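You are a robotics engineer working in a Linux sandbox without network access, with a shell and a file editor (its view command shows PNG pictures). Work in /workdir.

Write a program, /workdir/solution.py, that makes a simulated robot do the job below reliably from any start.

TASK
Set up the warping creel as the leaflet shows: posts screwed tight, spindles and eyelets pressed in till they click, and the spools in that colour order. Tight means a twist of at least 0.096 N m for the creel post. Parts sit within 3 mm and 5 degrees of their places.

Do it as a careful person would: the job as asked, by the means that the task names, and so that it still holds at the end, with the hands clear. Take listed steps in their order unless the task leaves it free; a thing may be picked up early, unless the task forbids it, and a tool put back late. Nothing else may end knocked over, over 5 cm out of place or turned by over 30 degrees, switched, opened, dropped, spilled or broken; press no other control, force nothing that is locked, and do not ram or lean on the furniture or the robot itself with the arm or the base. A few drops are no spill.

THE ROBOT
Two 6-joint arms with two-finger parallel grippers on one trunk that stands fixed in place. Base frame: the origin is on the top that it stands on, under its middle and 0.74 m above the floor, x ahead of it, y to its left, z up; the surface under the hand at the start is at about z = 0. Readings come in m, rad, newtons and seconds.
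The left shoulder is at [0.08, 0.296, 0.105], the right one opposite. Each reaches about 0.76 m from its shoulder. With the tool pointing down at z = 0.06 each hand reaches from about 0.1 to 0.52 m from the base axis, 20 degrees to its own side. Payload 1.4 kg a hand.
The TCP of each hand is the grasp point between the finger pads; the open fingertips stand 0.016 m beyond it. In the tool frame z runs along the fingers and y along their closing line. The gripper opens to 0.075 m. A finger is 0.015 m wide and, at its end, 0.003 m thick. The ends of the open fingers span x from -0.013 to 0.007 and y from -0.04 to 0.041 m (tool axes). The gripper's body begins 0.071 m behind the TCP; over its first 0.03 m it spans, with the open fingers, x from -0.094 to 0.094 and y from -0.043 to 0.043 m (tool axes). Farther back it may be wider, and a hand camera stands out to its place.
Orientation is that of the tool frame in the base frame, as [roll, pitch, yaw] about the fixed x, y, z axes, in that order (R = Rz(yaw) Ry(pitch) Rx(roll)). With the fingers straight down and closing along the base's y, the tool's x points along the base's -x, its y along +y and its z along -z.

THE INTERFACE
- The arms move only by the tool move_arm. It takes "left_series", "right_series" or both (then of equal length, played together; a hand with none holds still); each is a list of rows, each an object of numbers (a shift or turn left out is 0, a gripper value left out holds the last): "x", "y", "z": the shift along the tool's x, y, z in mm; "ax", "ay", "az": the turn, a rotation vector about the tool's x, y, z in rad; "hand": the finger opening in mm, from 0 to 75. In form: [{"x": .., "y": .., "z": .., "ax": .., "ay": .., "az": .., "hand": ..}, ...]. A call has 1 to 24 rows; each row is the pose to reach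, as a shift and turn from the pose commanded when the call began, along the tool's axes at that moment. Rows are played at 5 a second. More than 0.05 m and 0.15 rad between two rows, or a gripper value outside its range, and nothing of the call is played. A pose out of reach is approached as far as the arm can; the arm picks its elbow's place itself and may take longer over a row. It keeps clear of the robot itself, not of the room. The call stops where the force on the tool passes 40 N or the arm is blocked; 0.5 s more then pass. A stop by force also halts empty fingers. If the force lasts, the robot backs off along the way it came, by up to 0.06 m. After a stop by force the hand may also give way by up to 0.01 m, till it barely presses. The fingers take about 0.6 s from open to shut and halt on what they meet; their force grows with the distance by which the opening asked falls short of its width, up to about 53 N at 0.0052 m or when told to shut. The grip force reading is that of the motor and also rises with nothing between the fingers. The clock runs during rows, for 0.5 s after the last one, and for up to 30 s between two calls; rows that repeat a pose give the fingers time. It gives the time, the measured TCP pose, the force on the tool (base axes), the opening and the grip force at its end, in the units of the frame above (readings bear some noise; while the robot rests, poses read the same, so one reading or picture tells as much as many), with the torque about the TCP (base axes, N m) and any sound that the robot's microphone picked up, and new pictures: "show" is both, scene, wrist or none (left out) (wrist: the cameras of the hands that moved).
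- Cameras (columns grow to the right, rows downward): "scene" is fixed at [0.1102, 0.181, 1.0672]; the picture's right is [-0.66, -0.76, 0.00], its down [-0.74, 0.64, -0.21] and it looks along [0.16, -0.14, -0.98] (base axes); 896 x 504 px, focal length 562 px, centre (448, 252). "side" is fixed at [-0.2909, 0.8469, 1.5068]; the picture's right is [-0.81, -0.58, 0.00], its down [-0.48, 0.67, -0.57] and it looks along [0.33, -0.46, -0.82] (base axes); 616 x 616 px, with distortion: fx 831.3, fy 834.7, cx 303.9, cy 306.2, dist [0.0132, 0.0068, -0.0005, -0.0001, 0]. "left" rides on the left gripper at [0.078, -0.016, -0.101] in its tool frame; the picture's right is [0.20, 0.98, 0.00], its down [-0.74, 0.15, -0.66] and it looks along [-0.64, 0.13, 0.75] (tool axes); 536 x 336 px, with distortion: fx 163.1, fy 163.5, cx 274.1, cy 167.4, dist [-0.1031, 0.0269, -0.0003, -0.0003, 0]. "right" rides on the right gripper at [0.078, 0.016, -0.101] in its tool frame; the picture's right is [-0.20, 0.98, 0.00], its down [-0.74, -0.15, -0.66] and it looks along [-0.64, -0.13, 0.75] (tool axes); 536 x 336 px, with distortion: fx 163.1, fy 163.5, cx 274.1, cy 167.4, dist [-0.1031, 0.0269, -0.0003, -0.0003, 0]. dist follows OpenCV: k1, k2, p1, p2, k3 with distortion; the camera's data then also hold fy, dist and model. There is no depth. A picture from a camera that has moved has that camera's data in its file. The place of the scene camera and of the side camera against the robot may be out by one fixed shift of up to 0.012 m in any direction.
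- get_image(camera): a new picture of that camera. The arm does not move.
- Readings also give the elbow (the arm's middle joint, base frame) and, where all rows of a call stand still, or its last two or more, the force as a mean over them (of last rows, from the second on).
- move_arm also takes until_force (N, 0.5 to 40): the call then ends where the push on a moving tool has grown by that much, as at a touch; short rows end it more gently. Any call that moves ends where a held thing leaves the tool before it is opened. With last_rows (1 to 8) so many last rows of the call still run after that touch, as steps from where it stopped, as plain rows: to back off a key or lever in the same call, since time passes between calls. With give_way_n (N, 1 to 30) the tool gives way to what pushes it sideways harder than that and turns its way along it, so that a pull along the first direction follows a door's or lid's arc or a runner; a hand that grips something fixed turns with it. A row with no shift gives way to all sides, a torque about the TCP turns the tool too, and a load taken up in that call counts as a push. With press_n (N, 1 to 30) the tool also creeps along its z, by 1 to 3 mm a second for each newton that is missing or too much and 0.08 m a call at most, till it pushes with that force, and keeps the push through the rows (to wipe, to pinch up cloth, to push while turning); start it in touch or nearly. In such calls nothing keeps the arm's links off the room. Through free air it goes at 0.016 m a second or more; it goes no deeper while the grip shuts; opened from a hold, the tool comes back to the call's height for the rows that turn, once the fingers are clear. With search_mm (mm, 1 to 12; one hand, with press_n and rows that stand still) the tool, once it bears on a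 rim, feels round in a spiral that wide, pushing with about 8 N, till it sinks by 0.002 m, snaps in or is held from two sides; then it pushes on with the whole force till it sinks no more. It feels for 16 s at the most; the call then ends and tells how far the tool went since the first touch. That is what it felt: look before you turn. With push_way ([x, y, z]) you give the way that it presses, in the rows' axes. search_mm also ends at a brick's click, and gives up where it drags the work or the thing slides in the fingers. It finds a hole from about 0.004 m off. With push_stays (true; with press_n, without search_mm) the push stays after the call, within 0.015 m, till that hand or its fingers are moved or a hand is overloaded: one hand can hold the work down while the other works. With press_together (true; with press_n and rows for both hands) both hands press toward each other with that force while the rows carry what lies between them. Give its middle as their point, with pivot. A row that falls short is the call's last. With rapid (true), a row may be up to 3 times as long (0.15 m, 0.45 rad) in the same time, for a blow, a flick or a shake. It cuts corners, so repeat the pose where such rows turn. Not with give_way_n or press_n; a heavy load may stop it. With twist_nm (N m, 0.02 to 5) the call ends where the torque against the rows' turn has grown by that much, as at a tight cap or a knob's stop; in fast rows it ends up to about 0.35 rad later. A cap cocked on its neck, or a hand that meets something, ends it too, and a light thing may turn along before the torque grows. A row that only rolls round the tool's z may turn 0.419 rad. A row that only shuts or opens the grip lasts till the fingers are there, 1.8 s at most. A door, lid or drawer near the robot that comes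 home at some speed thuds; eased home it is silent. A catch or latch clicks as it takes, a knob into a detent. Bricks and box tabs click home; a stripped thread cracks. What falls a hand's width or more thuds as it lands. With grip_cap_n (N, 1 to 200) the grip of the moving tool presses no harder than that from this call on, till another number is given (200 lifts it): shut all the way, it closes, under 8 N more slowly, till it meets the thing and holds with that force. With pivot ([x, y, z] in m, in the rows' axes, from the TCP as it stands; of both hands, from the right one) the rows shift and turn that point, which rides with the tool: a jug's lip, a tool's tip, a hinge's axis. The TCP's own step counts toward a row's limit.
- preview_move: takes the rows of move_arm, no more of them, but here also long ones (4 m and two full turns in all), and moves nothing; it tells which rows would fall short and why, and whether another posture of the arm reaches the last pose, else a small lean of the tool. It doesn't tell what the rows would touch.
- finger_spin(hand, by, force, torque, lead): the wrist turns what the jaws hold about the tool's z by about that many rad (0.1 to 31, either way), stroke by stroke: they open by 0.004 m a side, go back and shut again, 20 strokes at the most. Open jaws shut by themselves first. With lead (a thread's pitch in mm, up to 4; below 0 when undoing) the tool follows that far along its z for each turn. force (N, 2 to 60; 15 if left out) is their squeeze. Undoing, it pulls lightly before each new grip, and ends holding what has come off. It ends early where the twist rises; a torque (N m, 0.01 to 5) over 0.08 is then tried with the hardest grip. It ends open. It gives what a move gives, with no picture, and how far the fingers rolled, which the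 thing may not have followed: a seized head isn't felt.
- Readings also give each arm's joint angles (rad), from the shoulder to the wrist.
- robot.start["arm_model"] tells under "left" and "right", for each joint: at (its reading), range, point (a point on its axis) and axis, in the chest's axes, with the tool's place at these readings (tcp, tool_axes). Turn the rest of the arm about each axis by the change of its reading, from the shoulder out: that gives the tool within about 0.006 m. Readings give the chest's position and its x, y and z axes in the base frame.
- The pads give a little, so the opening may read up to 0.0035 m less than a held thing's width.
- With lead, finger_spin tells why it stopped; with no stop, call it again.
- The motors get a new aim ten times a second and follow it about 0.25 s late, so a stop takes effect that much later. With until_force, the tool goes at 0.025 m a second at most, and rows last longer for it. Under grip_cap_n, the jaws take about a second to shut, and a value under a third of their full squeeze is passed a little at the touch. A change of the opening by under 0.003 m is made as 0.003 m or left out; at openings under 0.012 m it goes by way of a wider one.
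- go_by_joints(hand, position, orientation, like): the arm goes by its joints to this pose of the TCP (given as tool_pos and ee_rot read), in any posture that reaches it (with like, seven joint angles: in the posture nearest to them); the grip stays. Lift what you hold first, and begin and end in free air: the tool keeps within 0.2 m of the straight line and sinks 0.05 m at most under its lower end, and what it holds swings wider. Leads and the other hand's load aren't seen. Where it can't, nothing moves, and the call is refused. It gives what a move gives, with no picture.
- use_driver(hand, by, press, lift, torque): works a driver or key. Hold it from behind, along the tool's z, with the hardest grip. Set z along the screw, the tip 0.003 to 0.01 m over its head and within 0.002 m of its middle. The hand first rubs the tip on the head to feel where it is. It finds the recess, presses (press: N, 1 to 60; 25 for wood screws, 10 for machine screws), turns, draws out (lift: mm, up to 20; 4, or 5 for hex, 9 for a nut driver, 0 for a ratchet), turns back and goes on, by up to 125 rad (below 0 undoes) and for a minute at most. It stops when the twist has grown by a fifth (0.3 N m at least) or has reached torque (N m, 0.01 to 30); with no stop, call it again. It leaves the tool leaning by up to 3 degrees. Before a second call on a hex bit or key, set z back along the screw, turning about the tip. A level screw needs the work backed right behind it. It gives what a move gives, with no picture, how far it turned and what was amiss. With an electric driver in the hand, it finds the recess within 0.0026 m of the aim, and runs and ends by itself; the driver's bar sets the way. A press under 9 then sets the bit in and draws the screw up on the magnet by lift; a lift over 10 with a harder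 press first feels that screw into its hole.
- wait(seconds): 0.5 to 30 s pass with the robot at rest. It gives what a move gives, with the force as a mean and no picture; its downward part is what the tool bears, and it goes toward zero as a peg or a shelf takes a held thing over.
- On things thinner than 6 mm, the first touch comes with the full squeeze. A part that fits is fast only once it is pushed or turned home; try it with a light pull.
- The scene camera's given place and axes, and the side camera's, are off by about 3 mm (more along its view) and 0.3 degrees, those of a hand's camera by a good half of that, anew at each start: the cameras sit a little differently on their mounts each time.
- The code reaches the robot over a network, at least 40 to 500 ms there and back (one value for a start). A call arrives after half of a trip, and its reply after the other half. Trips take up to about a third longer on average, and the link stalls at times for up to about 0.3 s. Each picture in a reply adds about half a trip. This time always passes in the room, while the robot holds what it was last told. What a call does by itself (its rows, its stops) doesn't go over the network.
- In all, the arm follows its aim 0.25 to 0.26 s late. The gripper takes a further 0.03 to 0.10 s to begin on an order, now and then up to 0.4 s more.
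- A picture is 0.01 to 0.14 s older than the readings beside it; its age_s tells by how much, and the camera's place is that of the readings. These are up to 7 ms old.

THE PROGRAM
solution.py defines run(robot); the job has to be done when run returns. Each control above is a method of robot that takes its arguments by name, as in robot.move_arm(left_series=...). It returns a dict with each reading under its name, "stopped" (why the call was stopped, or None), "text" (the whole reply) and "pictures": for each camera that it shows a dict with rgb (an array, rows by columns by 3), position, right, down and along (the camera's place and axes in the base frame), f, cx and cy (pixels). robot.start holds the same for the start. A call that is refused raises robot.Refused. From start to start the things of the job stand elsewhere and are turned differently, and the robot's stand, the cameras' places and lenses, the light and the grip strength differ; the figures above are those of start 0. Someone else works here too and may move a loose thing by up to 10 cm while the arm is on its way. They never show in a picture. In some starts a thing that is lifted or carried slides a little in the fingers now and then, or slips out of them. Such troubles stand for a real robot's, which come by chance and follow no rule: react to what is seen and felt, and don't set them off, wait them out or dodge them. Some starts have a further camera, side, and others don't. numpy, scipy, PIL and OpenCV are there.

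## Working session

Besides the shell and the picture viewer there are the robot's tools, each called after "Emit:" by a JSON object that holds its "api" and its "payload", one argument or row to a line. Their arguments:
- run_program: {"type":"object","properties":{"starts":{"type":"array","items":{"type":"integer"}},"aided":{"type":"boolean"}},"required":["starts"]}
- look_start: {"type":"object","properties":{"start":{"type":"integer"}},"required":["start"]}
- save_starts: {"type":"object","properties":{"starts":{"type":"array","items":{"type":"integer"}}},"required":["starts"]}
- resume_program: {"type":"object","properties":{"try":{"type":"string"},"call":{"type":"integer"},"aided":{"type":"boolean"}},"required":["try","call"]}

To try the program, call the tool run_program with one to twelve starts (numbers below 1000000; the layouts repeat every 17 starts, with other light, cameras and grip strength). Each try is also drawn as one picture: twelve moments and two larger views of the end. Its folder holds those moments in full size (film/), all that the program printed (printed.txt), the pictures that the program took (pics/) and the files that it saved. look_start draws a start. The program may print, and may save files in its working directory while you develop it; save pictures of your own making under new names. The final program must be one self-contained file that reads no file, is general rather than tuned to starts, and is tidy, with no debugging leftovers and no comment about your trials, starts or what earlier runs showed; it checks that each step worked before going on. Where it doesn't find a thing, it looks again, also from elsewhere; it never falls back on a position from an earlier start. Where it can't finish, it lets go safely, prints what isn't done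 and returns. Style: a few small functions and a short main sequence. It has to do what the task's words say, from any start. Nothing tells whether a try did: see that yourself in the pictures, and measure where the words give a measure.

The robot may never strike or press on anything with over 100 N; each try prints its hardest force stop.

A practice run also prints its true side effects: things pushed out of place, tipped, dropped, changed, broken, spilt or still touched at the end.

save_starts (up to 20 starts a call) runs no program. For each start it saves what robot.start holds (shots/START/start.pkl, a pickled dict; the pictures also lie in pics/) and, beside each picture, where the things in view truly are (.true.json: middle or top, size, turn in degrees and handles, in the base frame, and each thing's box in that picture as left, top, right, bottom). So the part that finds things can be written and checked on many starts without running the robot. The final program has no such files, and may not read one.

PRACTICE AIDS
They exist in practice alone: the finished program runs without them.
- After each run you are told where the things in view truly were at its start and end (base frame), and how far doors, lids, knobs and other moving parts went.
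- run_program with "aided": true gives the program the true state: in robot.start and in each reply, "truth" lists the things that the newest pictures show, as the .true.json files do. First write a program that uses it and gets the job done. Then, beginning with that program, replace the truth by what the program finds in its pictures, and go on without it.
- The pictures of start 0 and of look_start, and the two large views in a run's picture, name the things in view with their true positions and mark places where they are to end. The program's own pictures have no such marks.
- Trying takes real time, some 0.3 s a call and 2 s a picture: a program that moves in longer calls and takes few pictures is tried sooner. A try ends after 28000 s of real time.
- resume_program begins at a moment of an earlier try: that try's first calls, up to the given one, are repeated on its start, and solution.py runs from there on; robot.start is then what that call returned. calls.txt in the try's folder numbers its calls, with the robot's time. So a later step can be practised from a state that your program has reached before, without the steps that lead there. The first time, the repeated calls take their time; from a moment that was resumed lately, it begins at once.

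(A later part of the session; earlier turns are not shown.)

View /workdir/v/m.png

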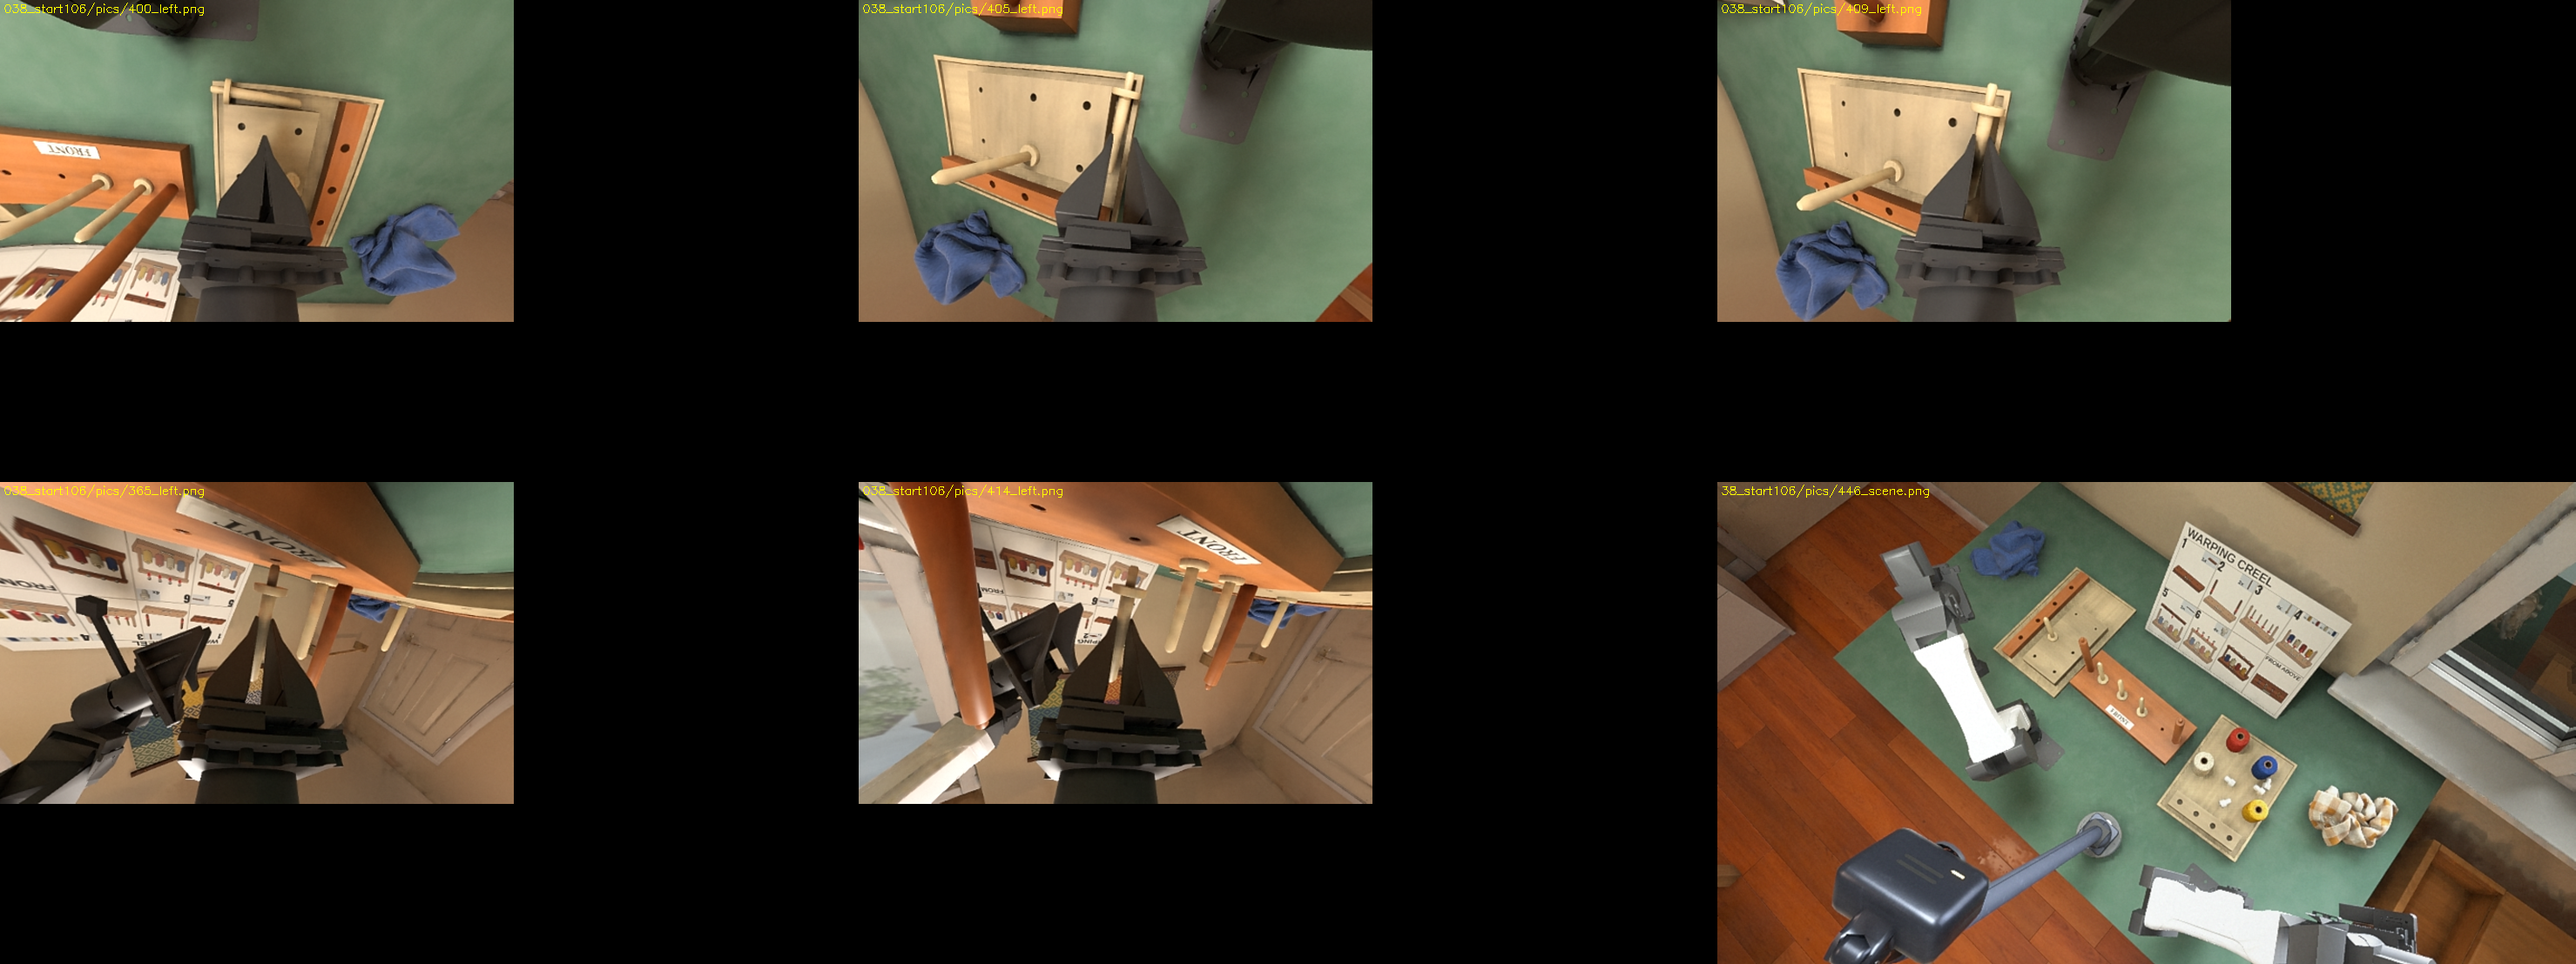

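```bash
cd /workdir; for d in runs/034_start* runs/036_start*; do echo "== $d"; awk '/CHECKPOINT s/{exit} /locate spindle \[/{print}' $d/log.txt | cut -c1-100; echo " later upright:"; awk 'f&&/locate spindle \[/{print} /CHECKPOINT s/{f=1}' $d/log.txt | grep "\[-\?0\. *-\?0\. *1\.\]" | cut -c1-100 | head -4; done 2>&1 | head -190; grep -n "unseen" src/*.py
```

```text
== runs/034_start73
  20   62    locate spindle [321.7 751.7  13.9] [-0.8 -0.6  0.1] 70 0.60
  20   62    locate spindle [156.8 619.3  16.2] [0.9 0.4 0.1] 62 0.56
  20   62    locate spindle [200.7 476.9  14.3] [ 1.   0.1 -0.1] 44 0.60
  20   62    locate spindle [474.2 620.8  24.3] [-0.2 -1.  -0.1] 55 0.42
 later upright:
== runs/034_start74
  22   89    locate spindle [180.8 543.   14.6] [ 1.  -0.2 -0.1] 71 0.70
  22   89    locate spindle [169.2 634.2  14.9] [0.5 0.9 0.2] 64 0.58
  22   89    locate spindle [411.9 524.5  14.2] [0.9 0.5 0.2] 75 0.48
  22   89    locate spindle [449.9 583.2  22.2] [ 0.6  0.8 -0. ] 43 0.29
 later upright:
== runs/034_start75
  16   46    locate spindle [292.3 650.1  14.2] [ 0.9 -0.3  0. ] 45 0.62
  16   46    locate spindle [234.2 375.   14.4] [ 1.   0.  -0.1] 39 0.62
  16   46    locate spindle [431.2 508.   29.2] [-0.8  0.5 -0.1] 38 0.45
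  16   46    locate spindle [ 156.1 -152.4   23.4] [ 0.   1.  -0.1] 26 0.28
 later upright:
== runs/034_start76
  15   42    locate spindle [161.1 301.3  14. ] [ 0.6 -0.8  0.1] 101 0.73
  15   42    locate spindle [371.7 233.8  14.3] [-1.  -0.1 -0.1] 95 0.71
  15   42    locate spindle [394.6 505.7  18.6] [ 0.9 -0.4 -0. ] 56 0.67
  15   42    locate spindle [ 465.7 -227.6   21.9] [-0.  -1.   0.1] 21 0.41
 later upright:
 441  979    locate spindle [317.7 361.1  28. ] [0. 0. 1.] 18 0.40
 460 1017    locate spindle [317.3 361.3  28. ] [0. 0. 1.] 54 0.46
 464 1024    locate spindle [317.4 361.3  28. ] [0. 0. 1.] 21 0.43
== runs/034_start77
  20   62    locate spindle [352.9 229.8  14.3] [-1.  -0.  -0.1] 99 0.69
  20   62    locate spindle [439.3 223.5  13.9] [-1.   0.3  0.1] 73 0.57
  20   62    locate spindle [212.3 255.3  26.4] [ 0.5 -0.9 -0.1] 69 0.61
  20   62    locate spindle [296.5 562.2  14. ] [ 0.7 -0.7  0. ] 59 0.68
 later upright:
== runs/034_start78
  16   40    locate spindle [331.6 466.5  16. ] [0.8 0.6 0. ] 82 0.56
  16   40    locate spindle [172.  857.   18.6] [ 0.6 -0.8 -0.1] 64 0.68
  16   40    locate spindle [180.3 708.1  30.8] [ 0.8  0.5 -0.3] 53 0.59
  16   40    locate spindle [112.8 509.7  34.7] [ 0.1 -0.9 -0.3] 47 0.63
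 later upright:
== runs/034_start79
  17   54    locate spindle [252.  321.1  13.9] [-0.8  0.5  0.1] 88 0.67
  17   54    locate spindle [346.4 596.9  13.7] [ 0.9 -0.4  0.2] 58 0.64
  17   54    locate spindle [191.9 461.3  19.2] [ 0.1 -1.   0. ] 60 0.48
  17   54    locate spindle [431.4 313.6  13.9] [0.9 0.5 0.1] 56 0.49
 later upright:
== runs/034_start80
  21   68    locate spindle [228.9 828.3  14. ] [-0.9 -0.4  0. ] 88 0.64
  21   68    locate spindle [100.8 599.2  19.3] [ 0.4  0.9 -0. ] 65 0.62
  21   68    locate spindle [305.5 810.1  18.3] [-0.6 -0.8  0.1] 67 0.53
  21   68    locate spindle [385.1 753.8  22.5] [-0.8  0.6 -0.1] 48 0.53
 later upright:
== runs/034_start82
 109  433    locate spindle [124.9 628.5  14.2] [ 0.  -1.  -0.1] 89 0.62
 109  433    locate spindle [269.4 753.7  21.4] [-1.   0.2 -0.2] 80 0.65
 109  433    locate spindle [285.8 783.4  14. ] [ 0.5 -0.8  0.1] 67 0.57
 109  433    locate spindle [420.2 575.9  22. ] [ 0.4 -0.9  0. ] 63 0.46
 later upright:
== runs/034_start83
  17   46    locate spindle [205.4 800.1  14. ] [ 0.9 -0.4  0. ] 66 0.61
  17   46    locate spindle [430.2 768.   26.6] [-0.9  0.4 -0.2] 65 0.62
  17   46    locate spindle [444.8 663.2  22.4] [-0.5 -0.8 -0.1] 37 0.45
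  17   46    locate spindle [115.1 630.5  13.9] [-0.2 -1.   0.1] 31 0.35
 later upright:
== runs/036_start84
  21   66    locate spindle [405.9 375.9  14.2] [-1.   0.1 -0. ] 89 0.66
  21   66    locate spindle [197.6 430.3  27.2] [-0.1 -1.  -0.2] 68 0.57
  21   66    locate spindle [527.7 492.7  22.3] [-1.  -0.2 -0.1] 52 0.55
  21   66    locate spindle [307.7 642.8  14.4] [ 1.  -0.1 -0.1] 40 0.67
 later upright:
== runs/036_start85
  21   57    locate spindle [238.  218.7  14.6] [-1.   0.  -0.1] 128 0.76
  21   57    locate spindle [189.6 302.2  19.4] [-1.  -0.  -0.1] 86 0.65
  21   57    locate spindle [186.9 356.8  14.7] [-1.   0.  -0.1] 56 0.65
  21   57    locate spindle [466.3 367.6  22.1] [ 1.  0. -0.] 59 0.43
 later upright:
== runs/036_start86
  14   36    locate spindle [135.  437.3  15.5] [-1.   0.  -0.1] 48 0.65
  14   36    locate spindle [288.5 665.1  21.7] [ 0.6 -0.8 -0.1] 46 0.61
  14   36    locate spindle [465.8 362.5  17.6] [-0.9 -0.5 -0.1] 38 0.68
  14   36    locate spindle [416.8 537.1  27.3] [-0.3 -0.9 -0.1] 32 0.51
 later upright:
== runs/036_start87
  20   64    locate spindle [204.2 307.7  19.7] [-0.2  1.  -0. ] 66 0.53
  20   64    locate spindle [396.8 600.5  21.1] [ 0.9 -0.3 -0.2] 52 0.65
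  20   64    locate spindle [352.5 618.2  13.8] [ 0.6 -0.8  0.2] 43 0.54
  20   64    locate spindle [345.5 619.7  13.9] [-1.   0.   0.1] 17 0.37
 later upright:
== runs/036_start89
  18   47    locate spindle [389.2 436.5  23.2] [ 0.8  0.5 -0.1] 26 0.48
  18   47    locate spindle [146.2 370.1  22. ] [0.  1.  0.1] 25 0.43
  18   47    locate spindle [290.5 557.7  21.9] [-0.8  0.5  0.1] 23 0.38
  18   47    locate spindle [677.9 722.8  21.2] [ 0.1 -1.  -0.2] 23 0.35
 later upright:
 368  870    locate spindle [254.7 461.   28. ] [0. 0. 1.] 20 0.37
 413  956    locate spindle [254.  461.2  28. ] [0. 0. 1.] 22 0.40
== runs/036_start90
  18   46    locate spindle [197.4 479.5  14.3] [ 1.   0.1 -0.1] 73 0.67
  18   46    locate spindle [314.5 754.   13.9] [-0.8 -0.5  0.1] 72 0.64
  18   46    locate spindle [149.6 621.6  13.4] [0.9 0.3 0.3] 28 0.59
  18   46    locate spindle [467.8 625.8  22.3] [-0.2 -1.  -0.1] 41 0.37
 later upright:
== runs/036_start91
  22   66    locate spindle [182.  532.6  15.8] [ 1.  -0.2 -0.1] 84 0.66
  22   66    locate spindle [169.9 622.5  14. ] [0.5 0.9 0.1] 65 0.57
  22   66    locate spindle [413.4 515.3  18.3] [ 0.9  0.5 -0. ] 58 0.47
  22   66    locate spindle [233.1 747.1  23.9] [ 1.  -0.1  0.1] 30 0.33
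 later upright:
== runs/036_start92
  16   45    locate spindle [234.4 370.1  15.3] [ 1.   0.  -0.1] 65 0.80
  16   45    locate spindle [290.7 640.2  25.9] [ 1.  -0.3 -0.1] 40 0.65
  16   45    locate spindle [431.5 505.3  29.1] [-0.9  0.5 -0.1] 34 0.49
  16   45    locate spindle [384.1 404.4  23.3] [ 0.3  0.9 -0.1] 36 0.42
 later upright:
== runs/036_start93
  23   66    locate spindle [158.5 300.3  14. ] [ 0.6 -0.8  0.1] 123 0.72
  23   66    locate spindle [370.9 233.3  15.2] [-1.  -0.1 -0.1] 117 0.76
  23   66    locate spindle [396.4 507.7  13.8] [ 0.9 -0.5  0.2] 56 0.68
  23   66    locate spindle [316.3 361.5  28. ] [0. 0. 1.] 37 0.43
 later upright:
 463 1016    locate spindle [316.  360.9  28. ] [0. 0. 1.] 24 0.44
== runs/036_start94
  20   53    locate spindle [354.1 221.4  14.3] [-1.   0.  -0.1] 99 0.74
  20   53    locate spindle [216.4 248.2  26.4] [ 0.5 -0.9 -0.2] 95 0.65
  20   53    locate spindle [302.  548.7  14.1] [ 0.8 -0.7 -0. ] 62 0.78
  20   53    locate spindle [439.4 213.5  14. ] [-1.   0.3  0.1] 67 0.60
 later upright:
== runs/036_start95
  27  107    locate spindle [177.7 859.5  14.2] [ 0.6 -0.8 -0. ] 66 0.68
  27  107    locate spindle [334.2 468.8  14. ] [0.8 0.6 0. ] 75 0.52
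  27  107    locate spindle [111.7 515.1  29.4] [ 0.2 -1.  -0.3] 47 0.60
  27  107    locate spindle [183.  711.8  24.7] [ 0.9  0.5 -0.2] 46 0.55
 later upright:
== runs/036_start96
  21   63    locate spindle [249.5 323.4  14.1] [-0.8  0.6  0.1] 84 0.63
  21   63    locate spindle [342.9 597.3  18.2] [ 0.9 -0.3 -0. ] 76 0.72
  21   63    locate spindle [190.3 462.8  26.3] [ 0.2 -1.  -0.1] 65 0.58
  21   63    locate spindle [425.8 313.3  14.3] [0.9 0.5 0. ] 66 0.50
 later upright:
src/b_shape.py:190:    'unseen': Shape('unknown').box((0.2, -1, 0), (1, 1, 0.2), seen=False).box((0.48, -1, 0), (1, 1, 0.3), seen=False)
src/g_look.py:24:        for kind in ('mast', 'unseen'):
src/g_look.py:58:        things = [thing for thing in self.seen if thing.kind != 'leaflet' or self['unseen'].known]
src/g_look.py:272:    shop['unseen'].known = False
```

```bash
cd /workdir; cat src/c2_find.py; sed -n 120,223p src/b_shape.py
```

```text
from c_track import *

# ---------------------------------------------------------------- finding things in pictures

COLOURS = ('blue', 'red', 'yellow', 'white')
# The tilts at which a kind of thing may be met, each with its spread (both in degrees) and its weight.
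UPRIGHT, LYING = (0, 0, 1), (90, 7, 1)
STANCES = {'leaflet': [(30, 0.3, 1)], 'rail': [UPRIGHT, UPRIGHT, UPRIGHT, (90, 0, 0.8)],
           'post': [UPRIGHT, UPRIGHT, LYING], 'spindle': [LYING, LYING, LYING, UPRIGHT],
           'eyelet': [(90, 0.3, 1), (90, 0.3, 1), (74, 0.3, 1), (74, 0.3, 1), (80, 7, 0.85), (0, 0, 1.1), (180, 0, 0.65)],
           **dict.fromkeys(COLOURS, [UPRIGHT, UPRIGHT, LYING])}
FIELD = np.array([[-0.05, -0.65], [0.68, 1.0]])
CELL = 5 * MM
GRID = np.stack(np.meshgrid(*(np.arange(lo + CELL / 2, hi, CELL) for lo, hi in FIELD.T), [0]), -1)[:, :, 0]
RIVALS = TINTS[[COLOUR[name] for name in ('table', 'cherry', 'birch', 'china', 'blue', 'red', 'yellow')]]


def in_field(points):
    return ((points[..., :2] > FIELD[0]) & (points[..., :2] < FIELD[1])).all(-1)


def bare_table(view):
    """The cells of the grid at which a view, from steeply enough above, shows the bare table."""
    pixels, steep = view.project(GRID), unit(view.pose[:3, 3] - GRID)[..., 2] > 0.35
    return steep & view.shows(pixels) & (view.sample(view.table(), pixels, cv2.INTER_NEAREST) > 0)


def on_map(grid, points):
    """Values of a map of the field at points."""
    size = np.array(grid.shape[::-1])
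    cell = np.clip((np.nan_to_num(points[..., :2]) - FIELD[0]) / (FIELD[1] - FIELD[0]) * size, 0, size - 1).astype(int)
    return grid[cell[..., 1], cell[..., 0]]


class Ground:
    """The height of the table and of the flat things on it."""

    def __init__(self, world):
        self.heights = np.zeros(np.rint((FIELD[1] - FIELD[0]) / MM).astype(int)[::-1], np.float32)
        tops = [apply(thing.pose, [(lo[0], lo[1], hi[2]), (hi[0], lo[1], hi[2]), hi, (lo[0], hi[1], hi[2])])
                for thing in world.seen if thing.pose[2, 2] > 0.99 for lo, hi in thing.shape.boxes]
        for top in sorted(tops, key=lambda top: top[0, 2]):
            cv2.fillConvexPoly(self.heights, np.rint((top[:, :2] - FIELD[0]) / MM).astype(np.int32), float(top[:, 2].mean()))
        self.limits = cv2.erode(self.heights, np.ones((5, 5))), cv2.dilate(self.heights, np.ones((13, 13)))

    def at(self, points):
        return on_map(self.heights, points)

    def rest(self, shape, places):
        """Poses of a shape let down at places (x, y, yaw, tilt, perch); an upright peg is taken to stand in a hole.

        Beside a step in the ground, the perch tells how far up that step a rod lies, from 0 to 1."""
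        m = pose(places[:, :3] * [1, 1, 0], Z * places[:, 2:3]) @ pose((0, 0, 0), shape.tips_about * places[:, 3:4])
        m[:, 2, 3] = 0 if shape.rods else self.at(places) - apply(m, shape.bounds)[..., 2].min(1)
        if shape.rods:
            z, radius = np.array([(z, r) for z0, z1, r, _ in shape.rods for z in np.linspace(z0, z1, 5)]).T
            axis = apply(m, z[:, None] * Z)
            low, high = ((on_map(limit, axis) + radius * np.abs(np.sin(places[:, 3:4])) - axis[..., 2]).max(1) for limit in self.limits)
            m[:, 2, 3] = low + places[:, 4].clip(0, 1) * (high - low)
        m[:, 2, 3] = np.where(np.cos(places[:, 3]) > 0.8, self.at(places), m[:, 2, 3])
        return m


def barred(world):
    """The cells of the grid that the robot or the wall stands on."""
    return np.any([thing.shape.distance(apply(inv(thing.pose), GRID + 0.02 * Z)) < 0
                   for thing in world.things if thing.kind in ('foot', 'mast', 'wall')], 0)


def clutter_gap(world, ground):
    """A map of the signed distance from whatever is large and is neither bare table nor a known thing."""
    eye = np.array([0.3, 0.2, 50])
    covered = world.cast(eye, unit(GRID - eye).reshape(-1, 3))[0].reshape(world.bare.shape) < norm(GRID - eye, axis=2) - MM
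    other = ~(world.bare | covered | barred(world) | (ground.at(GRID) > 0))
    large, stout = (cv2.morphologyEx(other.astype(np.uint8), cv2.MORPH_OPEN, cv2.getStructuringElement(cv2.MORPH_ELLIPSE, (n, n)))
                    for n in (13, 7))
    for _ in range(4):
        large = cv2.dilate(large, np.ones((3, 3))) & stout
    return (cv2.distanceTransform(1 - large, cv2.DIST_L2, 3) - cv2.distanceTransform(large, cv2.DIST_L2, 3)) * CELL


class Clues:
    """The edges of a view that the known things don't account for, next to pixels of a shape's colour."""

    def __init__(self, world, view, shape):
        self.view, self.shape, size = view, shape, view.mask.shape[::-1]
        grid = np.stack(np.meshgrid(*(np.arange(1.5, n, 4) for n in size)), -1)
        rays = view.rays(grid)
        depth, colour = world.cast(view.pose[:3, 3], rays)
        depth = np.minimum(depth, 9)
        self.depth, within, paper = (cv2.resize(a.reshape(grid.shape[:2]).astype(np.float32), size) for a in
                                     (depth, in_field(view.pose[:3, 3] + rays * depth[:, None]), colour == COLOUR['label']))
        self.known = view.mask | (paper > 0.1)
        self.explain(world, world.seen)
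        self.table, bare, smooth = np.zeros_like(view.mask), view.table() * (within > 0.5), view.balanced()
        if bare.any():
            cv2.fillConvexPoly(self.table, cv2.convexHull(cv2.findNonZero(bare)), 1)
        self.table = cv2.dilate(self.table, np.ones((25, 25))) * (within > 0.5)
        tint, light = chroma(smooth), smooth.mean(2) - LEVELS[shape.colour].mean()
        wanted, vivid = TINTS[shape.colour], float(norm(TINTS[shape.colour]))
        if vivid > 0.8:
            wanted = wanted * np.clip(tint @ wanted / vivid ** 2, view.paling(), 1)[..., None]
        own, *others = (np.square(tint - each) @ np.ones(3, np.float32) for each in (wanted, *RIVALS))
        keenness = 0.5 if shape.rods else 0.25
        self.likeness = np.exp(-keenness * (own / (0.13 + 0.3 * vivid) ** 2 + np.maximum(own - np.min(others, 0), 0) / 0.2 ** 2
                                            + np.minimum(light + 0.45, 0) ** 2 / (0.15 + 0.8 * vivid) ** 2)) * (paper < 0.1)
        self.relief, self.glare = self.likeness, view.glare()
        if shape.colour == COLOUR['china']:
            self.likeness = np.maximum(self.likeness, self.glare * (paper < 0.1))
            self.relief = self.likeness * (1 + 3 * np.maximum(cv2.GaussianBlur(view.log[..., 2], (0, 0), 0.5) - 5.2, 0))
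        dx, dy = (cv2.Scharr(view.log, -1, *order) / 32 for order in ((1, 0), (0, 1)))
        field = np.stack([(dx * dx - dy * dy).sum(2), 2 * (dx * dy).sum(2)], -1) / ((dx * dx + dy * dy).sum(2) + 0.07 ** 2)[..., None]
        field *= (cv2.dilate(self.likeness, np.ones((5, 5))) * (self.known == 0))[..., None]
        self.field, self.blur = field, None

    def explain(self, world, things):
        """Rule out the edges of these things as clues."""
        if things:
            edges = Edges(world, self.view, things)
            for pixel, normal, length in zip(edges.pixels, edges.normal, edges.length):
                ends = np.rint(pixel + np.outer([-0.6, 0.6], normal[::-1] * [1, -1]) * length).astype(int)
                cv2.line(self.known, tuple(ends[0]), tuple(ends[1]), 1, 2)

    def blurred(self, blur):
        if blur != self.blur:
            self.blur, self.soft = blur, np.clip(cv2.GaussianBlur(self.field, (0, 0), blur) * (0.75 + 0.6 * blur), -1, 1)
        return self.soft

    def sees(self, points, pixels):
        behind = norm(points - self.view.pose[:3, 3], axis=-1) - self.view.sample(self.depth, pixels)
        return self.view.shows(pixels) & (behind < 0.008)

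    def filling(self, poses):
        """For each pose how many points of the core the view should show, and how many have the right colour."""
        points = apply(poses, self.shape.core)
        pixels = self.view.project(points)
        shown = self.sees(points, pixels)
        return np.stack([shown.sum(1), (shown * np.minimum(2 * self.view.sample(self.likeness, pixels), 1)).sum(1)])

    def support(self, poses, blur):
        """For each pose the length of outline that the view should show, and how much of it it does show."""
        view, rows, out = self.view, self.shape.sketch, np.zeros((2, len(poses)))
        inside = view.shows(view.project(apply(poses, rows[::9, :3]))).any(1)
        poses = poses[inside]
        eye = np.einsum('nji,nj->ni', poses[:, :3, :3], view.pose[:3, 3] - poses[:, :3, 3])
        if self.shape.rods:
            poses, eye = poses @ about_z(np.arctan2(eye[:, 1], eye[:, 0])), np.c_[norm(eye[:, :2], axis=1), 0 * eye[:, 0], eye[:, 2]]
        sight = eye[:, None] - rows[:, :3]
        faces = np.stack([(sight * rows[:, 6:9]).sum(2), (sight * rows[:, 9:12]).sum(2)]) / norm(sight, axis=2)
        facing = (faces.max(0) > 0.12) * np.where((faces.min(0) > 0.2) & bool(self.shape.rods), 0.4, 1)
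        points = apply(poses, rows[:, :3])
        pixels = view.project(points)
        along = view.project(apply(poses, rows[:, :3] + rows[:, 3:6])) - pixels
        length = norm(along, axis=2) + 1e-6
        c, s = np.moveaxis(along, -1, 0) / length
        field, fresh = view.sample(self.blurred(blur), pixels), view.sample(self.known, pixels, cv2.INTER_NEAREST) == 0
        response = field[..., 0] * (s * s - c * c) - field[..., 1] * 2 * c * s
        if self.shape.rods:
            across = unit(view.project(apply(poses, rows[:, :3] + MM * (rows[:, 6:9] + rows[:, 9:12]))) - pixels) * (0.8 + blur)
            step = view.sample(self.relief, pixels - across) - view.sample(self.relief, pixels + across)
            response = np.maximum(response, np.minimum(1.3 * step, 1) - 0.2)
            facing = facing * (1 - 0.7 * view.sample(self.glare, pixels + across) * (1 - np.maximum(response, 0)))
        weight = facing * self.sees(points, pixels) * np.minimum(length, 6) / 6
        out[:, inside] = (weight * np.where(fresh, 1, 0.5)).sum(1), (weight * fresh * response).sum(1)
        return out

    def guesses(self, ground, stances, rng, n):
        """Places, with the spread and weight of their stance, at which a piece of the outline lies on an edge of the view."""
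        view, field = self.view, self.blurred(1.5)
        odds = (np.square(field).sum(2) * self.table).ravel().astype(float) + 1e-12
        row, column = np.unravel_index(rng.choice(len(odds), n, p=odds / odds.sum()), self.table.shape)
        pixels, angle = np.c_[column, row].astype(float), np.arctan2(*field[row, column].T[::-1]) / 2 + np.pi / 2
        rays, beside = (r / np.maximum(-r[:, 2:], 0.05) for r in (view.rays(pixels), view.rays(pixels + heading(angle)[:, :2])))
        tilt, sway, weight = (np.array(stances)[rng.integers(len(stances), size=n)] * [DEG, DEG, 1]).T
        tilt = tilt + sway * rng.normal(size=n)
        piece = self.shape.sketch[rng.integers(len(self.shape.sketch), size=n)]
        tangent = np.einsum('nij,nj->ni', pose((0, 0, 0), self.shape.tips_about * tilt[:, None])[:, :3, :3], piece[:, 3:6])
        yaw = np.arctan2(*(beside - rays).T[1::-1]) - np.arctan2(*tangent.T[1::-1]) + np.pi * rng.integers(2, size=n)
        behind = view.pose[:3, 3] + unit(rays) * self.depth[row, column, None]
        places = np.c_[behind[:, :2], yaw, tilt, rng.uniform(-0.3, 0.7, n), sway, weight]
        for _ in range(2):
            points = apply(ground.rest(self.shape, places), piece[:, None, :3])[:, 0]
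            places[:, :2] += view.pose[:2, 3] + rays[:, :2] * (view.pose[2, 3] - points[:, 2:]) - points[:, :2]
        return places


class Search:
    """A search in some views for things of a kind that aren't yet known."""

    def __init__(self, world, views, kind, keep=48):
        self.world, self.shape, self.ground, self.stances = world, SHAPES[kind], Ground(world), STANCES.get(kind, [UPRIGHT])
        self.clues = [Clues(world, view, self.shape) for view in views]
        self.plain = np.clip(clutter_gap(world, self.ground) / world.berth, 0.15, 1) * ~barred(world)
        self.rng, (lo, hi) = world.rng, self.shape.bounds
        self.ends, self.size = np.array([lo, hi]) * (Z if self.shape.rods else 1), norm(hi - lo)
        seeds = []
        for clue in self.clues:
            places = clue.guesses(self.ground, self.stances, self.rng, 3000 if self.shape.rods else 6000)
            seeds.append(self.choose(places, keep, 1.5, [clue]))
        self.places = np.vstack(seeds)
        for blur, step, share in ((3, 5, 2), (3, 3.5, 1), (1.5, 2.5, 1), (1.5, 1.5, 0.7), (0.7, 1, 0.5), (0.7, 0.5, 0.5)):
            self.places = self.choose(self.places, int(share * keep), blur)
            for _ in range(3):
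                self.places = self.improved(self.places, blur, step * MM)

    def odds(self, poses):
        """A peg is unlikely to stand upright where the ground is too low to have a hole."""
        return np.where((poses[..., 2, 2] > 0.8) & (poses[..., 2, 3] < 0.02) & (self.ends[0, 2] < 0), 0.3, 1)

    def support(self, places, blur, clues=None):
        poses = self.ground.rest(self.shape, places)
        support = sum(clue.support(poses, blur) for clue in clues or self.clues)
        support[1] *= places[:, 6]
        if self.shape.rods:
            shown, right = sum(clue.filling(poses) for clue in self.clues)
            support[1] *= (0.3 + 0.7 * right / (shown + 1)) * on_map(self.plain, places) * self.odds(poses)
        for shape, spot in self.world.phantoms:
            support[1, norm(apply(poses, self.ends).mean(1) - spot, axis=1) < 0.2 * self.size] *= 0.7 if shape is self.shape else 1
        return support

    def merit(self, places, *arguments):
        return np.where(in_field(places), [-0.25, 1] @ self.support(places, *arguments), -np.inf)

    def choose(self, places, n, *arguments):
        """The best places, no two of them alike."""
        marks, chosen = apply(self.ground.rest(self.shape, places), self.ends), []
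        for i in np.argsort(-self.merit(places, *arguments))[:12 * n]:
            if len(chosen) < n and (norm(marks[chosen] - marks[i], axis=2).max(1) > 0.008 + 0.08 * self.size).all():
                chosen.append(i)
        return places[chosen]

    def improved(self, places, blur, step, n=8):
        tries, rng = np.repeat(places[:, None], n, 1), self.rng
        slide = heading(tries[:, 1, 2] + np.pi / 2 * rng.integers(2, size=len(tries)))[:, :2]
        tries[:, 1, :2] += slide * rng.normal(size=(len(tries), 1)) * 0.15 * self.size
        moves = rng.normal(size=tries.shape) * step * (np.arange(n) > 1)[:, None]
        tries[..., :3] += moves[..., :3] * [1, 1, 1.5 / self.size]
        tries[..., 3] += moves[..., 3] * 200 * tries[..., 5]
        tries[..., 4] = (tries[..., 4] + moves[..., 4] * 120).clip(0, 1)
        return tries[np.arange(len(tries)), self.merit(np.vstack(tries), blur).reshape(-1, n).argmax(1)]

    def rivals(self, where, n=24):
        """For each stance the best pose about this one, and the stance's weight."""
        for tilt, sway, weight in sorted(set(self.stances)):
            yaw, middle = np.arange(n) * 2 * np.pi / n, apply(where, self.ends.mean(0))
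            spots = middle - heading(yaw) * np.sin(tilt * DEG) * self.ends.mean(0)[2]
            places = np.c_[spots[:, :2], yaw, np.tile([tilt * DEG, 0.3, sway * DEG, weight], (n, 1))]
            for blur, step in [(1.5, 2)] * 3 + [(0.7, 1)] * 3 + [(0.7, 0.5)] * 2:
                places = self.improved(places, blur, step * MM)
            rival = self.ground.rest(self.shape, places)[self.merit(places, 0.7).argmax()]
            yield rival, weight * self.odds(rival)

    def best(self):
        """The likeliest pose that is left, with the outline that the views should show of it and do show."""
        for clue in self.clues:
            clue.explain(self.world, [thing for thing in self.world.things if thing.shape is self.shape])
        poses, merit = self.ground.rest(self.shape, self.places), self.merit(self.places, 0.7)
        for thing in self.world.seen if self.shape.rods else []:
            merit[(thing.shape.distance(apply(inv(thing.pose) @ poses, self.shape.core[-3:])) < -MM).any(1)] = -np.inf
        i = merit.argmax()
        return poses[i], *self.support(self.places[i:i + 1], 0.7)[:, 0] * np.isfinite(merit[i])
            square = middle ** 2 - (eye[:2] @ eye[:2] - (radius - skin - bevel * (skin > 0)) ** 2) / flat
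            half = np.sqrt(np.maximum(square, 0))
            a, b = (z0 + skin - eye[2]) / rays[:, 2], (z1 - skin - eye[2]) / rays[:, 2]
            near, far = np.maximum(middle - half, np.minimum(a, b)), np.minimum(middle + half, np.maximum(a, b))
            best = np.where((near < far) & (near > 0), np.minimum(best, near), best)
        return best

    @cached_property
    def balls(self):
        """Balls (x, y, z, radius) that roughly fill the solid."""
        balls = [(*point, 0) for point in self.edges[::2, :3]]
        for z0, z1, radius, _ in self.rods:
            if z1 - z0 > 2 * radius:
                balls += [(0, 0, z, radius) for z in np.linspace(z0 + radius, z1 - radius, int((z1 - z0) / radius))]
        return np.array(balls)

    @cached_property
    def bounds(self):
        return np.array([f(np.vstack(self.boxes + [[[-r, -r, a], [r, r, b]] for a, b, r, _ in self.rods]), 0)
                         for f in (np.min, np.max)])


def tray_shape(half_length, block, holes, hole_radius):
    shape, (a, b), rim, top = Shape('birch', 6 * MM), (half_length, 0.11), 0.005, 0.012
    shape.box((-a, -b, 0), (a, b, top), solid=False).box((-a, -b, 0), (a, b, TRAY_FLOOR), seen=False)
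    for lo, hi in (((-a, -b), (rim - a, b)), ((a - rim, -b), (a, b)), ((-a, -b), (a, rim - b)), ((-a, b - rim), (a, b))):
        shape.box((*lo, 0), (*hi, top), seen=False)
    return shape.box(*block).holes(holes, block[1][2], hole_radius)


def base_shape():
    shape = Shape('cherry', 5 * MM).box((-0.06, -0.16, 0), (0.06, 0.16, BASE_TOP))
    return shape.holes([(0, y) for y in ROW], BASE_TOP, 0.004).holes([(0, y) for y in POST_ROW], BASE_TOP, 0.0034)


def rail_shape():
    shape = Shape('cherry', tips_about=X).box((-0.156, -0.015, 0), (0.156, 0.015, RAIL_HEIGHT))
    shape.holes([(x, 0) for x in ROW], RAIL_HEIGHT, 0.0059).holes([(x, 0) for x in ROW], 0, 0.0059, -Z)
    return shape.holes([(x, 0) for x in POST_ROW], 0, 0.0048, -Z)


def label_shape():
    shape, lo, hi = Shape('label', 5 * MM), (-0.0548, -0.04, BASE_TOP), (-0.0366, 0.04, BASE_TOP + 0.0008)
    shape.box(lo, hi, seen=False).outline(lo, hi, hi[2])
    return shape


def leaflet_shape():
    shape = Shape('label', 12 * MM)
    shape.box((0, -0.21, 0), (0.002, 0.21, 0.297), seen=False)
    for left, right, low, high in ((0.21, -0.21, 0, 0.297), (0.1008, -0.1008, 0.138, 0.2666), (-0.1046, -0.196, 0.046, 0.08)):
        corners = np.array([(0, left, low), (0, right, low), (0, right, high), (0, left, high)])
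        for a, b in zip(corners, np.roll(corners, -1, 0)):
            shape.line(a, b, -X, -X)
    return shape


SPINDLE_PLACES = tuple((x, y) for x in (-0.115, -0.045) for y in (0, -0.07))
EYELET_PLACES = tuple((-0.105, y) for y in (-0.069, -0.023, 0.023, 0.069))
SHAPES = {
    'base': base_shape(),
    'label': label_shape(),
    'spindle board': tray_shape(0.165, ((-0.14, -0.092, TRAY_FLOOR), (0.07, 0.022, 0.028)), SPINDLE_PLACES, 0.0043),
    'spool board': tray_shape(0.14, ((-0.125, -0.09, TRAY_FLOOR), (-0.085, 0.09, 0.026)), EYELET_PLACES, 0.0065),
    'rail': rail_shape(),
    'post': Shape('cherry', steel_below=-0.0011).rod(-0.011, -0.001, 0.003).rod(-0.001, POST_HEIGHT, 0.0099).rod(POST_HEIGHT, 0.161, 0.0045),
    'spindle': Shape('birch', 3 * MM).rod(-0.017, 0, 0.004).rod(0, 0.005, 0.014).rod(0.005, 0.093, 0.006),
    'eyelet': Shape('china', 2 * MM).rod(-0.014, 0, 0.006).rod(0, 0.012, 0.0095),
    'leaflet': leaflet_shape(),
    'wall': Shape('unknown').box((0.11, -1, 0), (0.5, 1, 1), seen=False),
    'unseen': Shape('unknown').box((0.2, -1, 0), (1, 1, 0.2), seen=False).box((0.48, -1, 0), (1, 1, 0.3), seen=False)
                              .box((0.58, -1, 0), (1, 1, 1), seen=False),
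    'mast': Shape('unknown').rod(0, 0.045, 0.075).rod(0, 1, 0.045),
    'foot': Shape('unknown').box((-0.042, -0.107, 0), (0.042, 0.107, 0.033), seen=False).rod(0, 0.05, 0.044).rod(0.05, 0.165, 0.057),
    **{colour: Shape(colour).rod(0, 0.072, 0.023, 0.002).holes([(0, 0)], 0.072, 0.007)
       for colour in ('blue', 'white', 'red', 'yellow')},
}


def finger_balls():
    """Balls (x, y, z, radius) that fill one finger, y counted from its pad."""
    balls, z = [], 0.0135
    while z > -0.066:
        radius = np.interp(z, [-0.06, 0.015], [0.0115, 0.0017])
        lo = np.interp(z, [-0.066, -0.05, -0.035, 0.015], [-0.096, -0.07, -0.052, -0.009]) + radius
        hi = 0.006 - radius
        balls += [(x, radius + 0.055 * (0.015 - z), z, radius) for x in np.linspace(lo, hi, 2 + int((hi - lo) / (1.6 * radius + MM)))]
        z -= 1.3 * radius + MM
    return np.array(balls)


FINGER = finger_balls()
PALM = np.array([(x, y, -0.083, 0.012) for x in np.linspace(-0.086, -0.004, 5) for y in np.linspace(-0.038, 0.038, 5)]
                + [(x, y, -0.072, 0.011) for x in (-0.008, -0.04, -0.07) for y in np.linspace(-0.03, 0.03, 4)]
                + [(-0.044, 0, z, 0.032) for z in (-0.11, -0.135, -0.16)] + [(-0.08, 0, -0.11, 0.022)]
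                + [(x, 0, -0.123 + 0.13 * x, 0.013) for x in np.linspace(-0.005, 0.065, 5)])
LINK_BALLS = {1: np.array([(0, 0, z, 0.045) for z in np.linspace(0.08, 0.264, 4)]),
              2: np.array([(0.245 * t, 0, 0.06, 0.04) for t in np.linspace(0, 1, 6)]),
              3: np.array([(0.035, 0, 0.03, 0.045), (0.074, 0, 0.06, 0.04), (0.074, 0, 0, 0.036)])}


def hand_balls(side, opening):
    finger = FINGER + [0, opening / 2, 0, 0]
    return np.vstack([finger, finger * [1, -1, 1, 1], PALM, [0.086, -0.017 if side == 'left' else 0.017, -0.11, 0.018]])
```

```bash
cd /workdir; cat st.py; cat b6.py; sed -n 1,130p src/c_track.py
```

```text
"""load the state before look n of a run, with its picture"""
import sys,pickle,zlib,io; sys.path[:0]=['/workdir','/workdir/src']
from show import *
from h_skill import *
np.set_printoptions(precision=1,suppress=True,linewidth=170)
class U(pickle.Unpickler):
    def persistent_load(s,p): return SHAPES[p[1]] if p[0]=='shape' else p[1].astype(float) if p[0]=='cov' else dict(text=p[1]) if p[0]=='reply' else None
def state(d,n): return U(io.BytesIO(zlib.decompress(open('%s/st/%d.z'%(d,n),'rb').read()))).load()
def picture(rec): return dict(rgb=cv2.imread(rec['file'])[...,::-1].copy(),f=rec['focal'][0],fy=rec['focal'][1],cx=rec['centre'][0]+.5,cy=rec['centre'][1]+.5,dist=rec['dist'])
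def relook(s,rec): return s.look(None if rec['name']=='scene' else s.arms[rec['name']=='right'],picture(rec))
"""scene-only search for the spools"""
import sys,pickle,json,os; sys.path[:0]=['/workdir',os.environ.get('SRC','/workdir/src')]
from h_skill import *
import a_geo; out=[]; a_geo.log.out=lambda *w: out.append(w)
cv2.setNumThreads(1)
class R: pass
for n in [97,104]+[n for n in range(200,240) if n not in (207,224)]:
    r=R(); r.start=pickle.load(open('shots/%d/start.pkl'%n,'rb')); s=Shop(r); v=s.look(picture=r.start['pictures']['scene'])
    T=[t for t in json.load(open('shots/%d/pics/000_scene.true.json'%n))['things'] if t['name']=='warp spool']
    locate(s,'spool board',[v]); line='%d %s'%(n,out[-1][-1])
    for c in COLOURS:
        locate(s,c,[v]); o=out[-1]; e=min(norm(o[2][:2]/1000-np.array(t['centre'][:2])) for t in T)/MM
        line+=' | %s %8s %s'%(c[0],o[-1],'ok ' if e<14 else 'FAR')
    print(line,len(T),flush=True)
from b_shape import *

# ---------------------------------------------------------------- the model of the work place


def spread(*values):
    """Standard deviations of a pose: three in mm, three in degrees."""
    return np.array(values) * np.repeat([MM, DEG], 3)


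class Node:
    """A pose, given against a parent, whose uncertainty the world keeps; a thing if it has a kind."""

    def __init__(self, world, local=None, sigma=(0,) * 6, parent=None, kind=None):
        self.world, self.parent, self.kind, self.shape = world, parent, kind, SHAPES.get(kind)
        self.known, self.local, self.trust, self.tries = local is not None, np.eye(4) if local is None else local, 0, 0
        self.slots = world.enrol(self, sigma)

    @property
    def pose(self):
        return self.local if self.parent is None else self.parent.pose @ self.local

    def shift(self, step):
        self.local = self.local @ pose(step[:3], step[3:])

    def sensitivity(self):
        """Twist of the node, in its own axes, for each of its unknowns."""
        return np.eye(6)

    def lineage(self):
        return [self] + (self.parent.lineage() if self.parent else [])

    def place(self, where, sigma, parent=None, axes=None):
        """Start anew at this pose in the world, now riding on parent; sigma holds about the frame axes."""
        self.parent, self.local = parent, where if parent is None else inv(parent.pose) @ where
        self.known, self.trust = True, 0
        self.world.forget(self, 0, np.zeros(6))
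        self.world.doubt(self, sigma, where if axes is None else axes)


class World:
    """All nodes, with one covariance of their errors: a Kalman filter that is fed with edges from pictures."""

    def __init__(self):
        self.nodes, self.cov = [], np.zeros((0, 0))

    @property
    def things(self):
        return [node for node in self.nodes if node.shape and node.known]

    @property
    def seen(self):
        return [thing for thing in self.things if thing.shape.seen]

    def enrol(self, node, sigma):
        start, n = len(self.cov), len(sigma)
        self.nodes.append(node)
        self.cov = np.pad(self.cov, (0, n))
        self.cov[start:, start:] = np.diag(np.square(sigma))
        return np.arange(start, start + n)

    def forget(self, node, keep, sigma):
        """Scale what is known of a node's error by keep and add fresh doubt."""
        self.cov[node.slots] *= keep
        self.cov[:, node.slots] *= keep
        self.cov[node.slots, node.slots] += np.square(sigma)

    def doubt(self, node, sigma, axes):
        """Add doubt about a node's pose that holds along and about the axes of a frame."""
        m = inv(node.pose) @ axes
        turn = m[:3, :3]
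        root = np.block([[turn, np.cross(m[:3, 3], turn.T).T], [np.zeros((3, 3)), turn]]) * sigma
        self.cov[np.ix_(node.slots, node.slots)] += root @ root.T

    def jacobian(self, node, points, directions):
        """How far points fixed to a node move along the directions, for each unknown."""
        rows = np.zeros((len(points), len(self.cov)))
        for link in node.lineage() if node else []:
            m = link.pose
            moment = np.cross(points - m[:3, 3], directions)
            rows[:, link.slots] = np.hstack([directions @ m[:3, :3], moment @ m[:3, :3]]) @ link.sensitivity()
        return rows

    def shift(self, step):
        for node in self.nodes:
            node.shift(step[node.slots])

    def cast(self, eye, rays, skin=0.0):
        """Distance and colour of the first thing that each ray meets."""
        with np.errstate(divide='ignore'):
            depth = np.where(rays[:, 2] < 0, -(eye[2] + skin) / rays[:, 2], np.inf)
        colour = np.where(depth < 0.9, COLOUR['table'], COLOUR['unknown'])
        for thing in self.seen:
            m = thing.pose
            start, ways = (eye - m[:3, 3]) @ m[:3, :3], rays @ m[:3, :3]
            entry = thing.shape.entry(start, ways, skin)
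            nearer = entry < depth
            steel = start[2] + entry[nearer] * ways[nearer, 2] < thing.shape.steel_below
            colour[nearer], depth[nearer] = np.where(steel, COLOUR['steel'], thing.shape.colour), entry[nearer]
        return depth, colour

    def state(self):
        return self.cov.copy(), [(node, dict(vars(node))) for node in self.nodes]

    def restore(self, state):
        self.cov = state[0].copy()
        for node, values in state[1]:
            vars(node).update(values)

    def descend(self, view, things, moved, widths):
        """From a first step on, move all nodes till the edges of the things lie on those in the view."""
        after = self.cov
        self.shift(moved)
        for width in widths:
            edges = Edges(self, view.follow(), things).search(int(2.5 * width + 1))
            for _ in range(4):
                points = edges.points()
                miss, trust = edges.match(edges.offsets(points), width)
                rows, weight = edges.jacobian(points), trust * edges.share / max(0.6 * width, 0.5) ** 2
                information = rows.T @ (rows * weight[:, None])
                after = np.linalg.solve(np.eye(len(moved)) + self.cov @ information, self.cov)
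                step = after @ (rows.T @ (weight * miss) + information @ moved) - moved
                self.shift(step)
                view.follow()
                moved = moved + step
        self.cov = (after + after.T) / 2
        return Edges(self, view, things).tally()

    def first_steps(self, view, things):
        """A few steps, drawn from the present doubt, that bring most edges near those in the view."""
```

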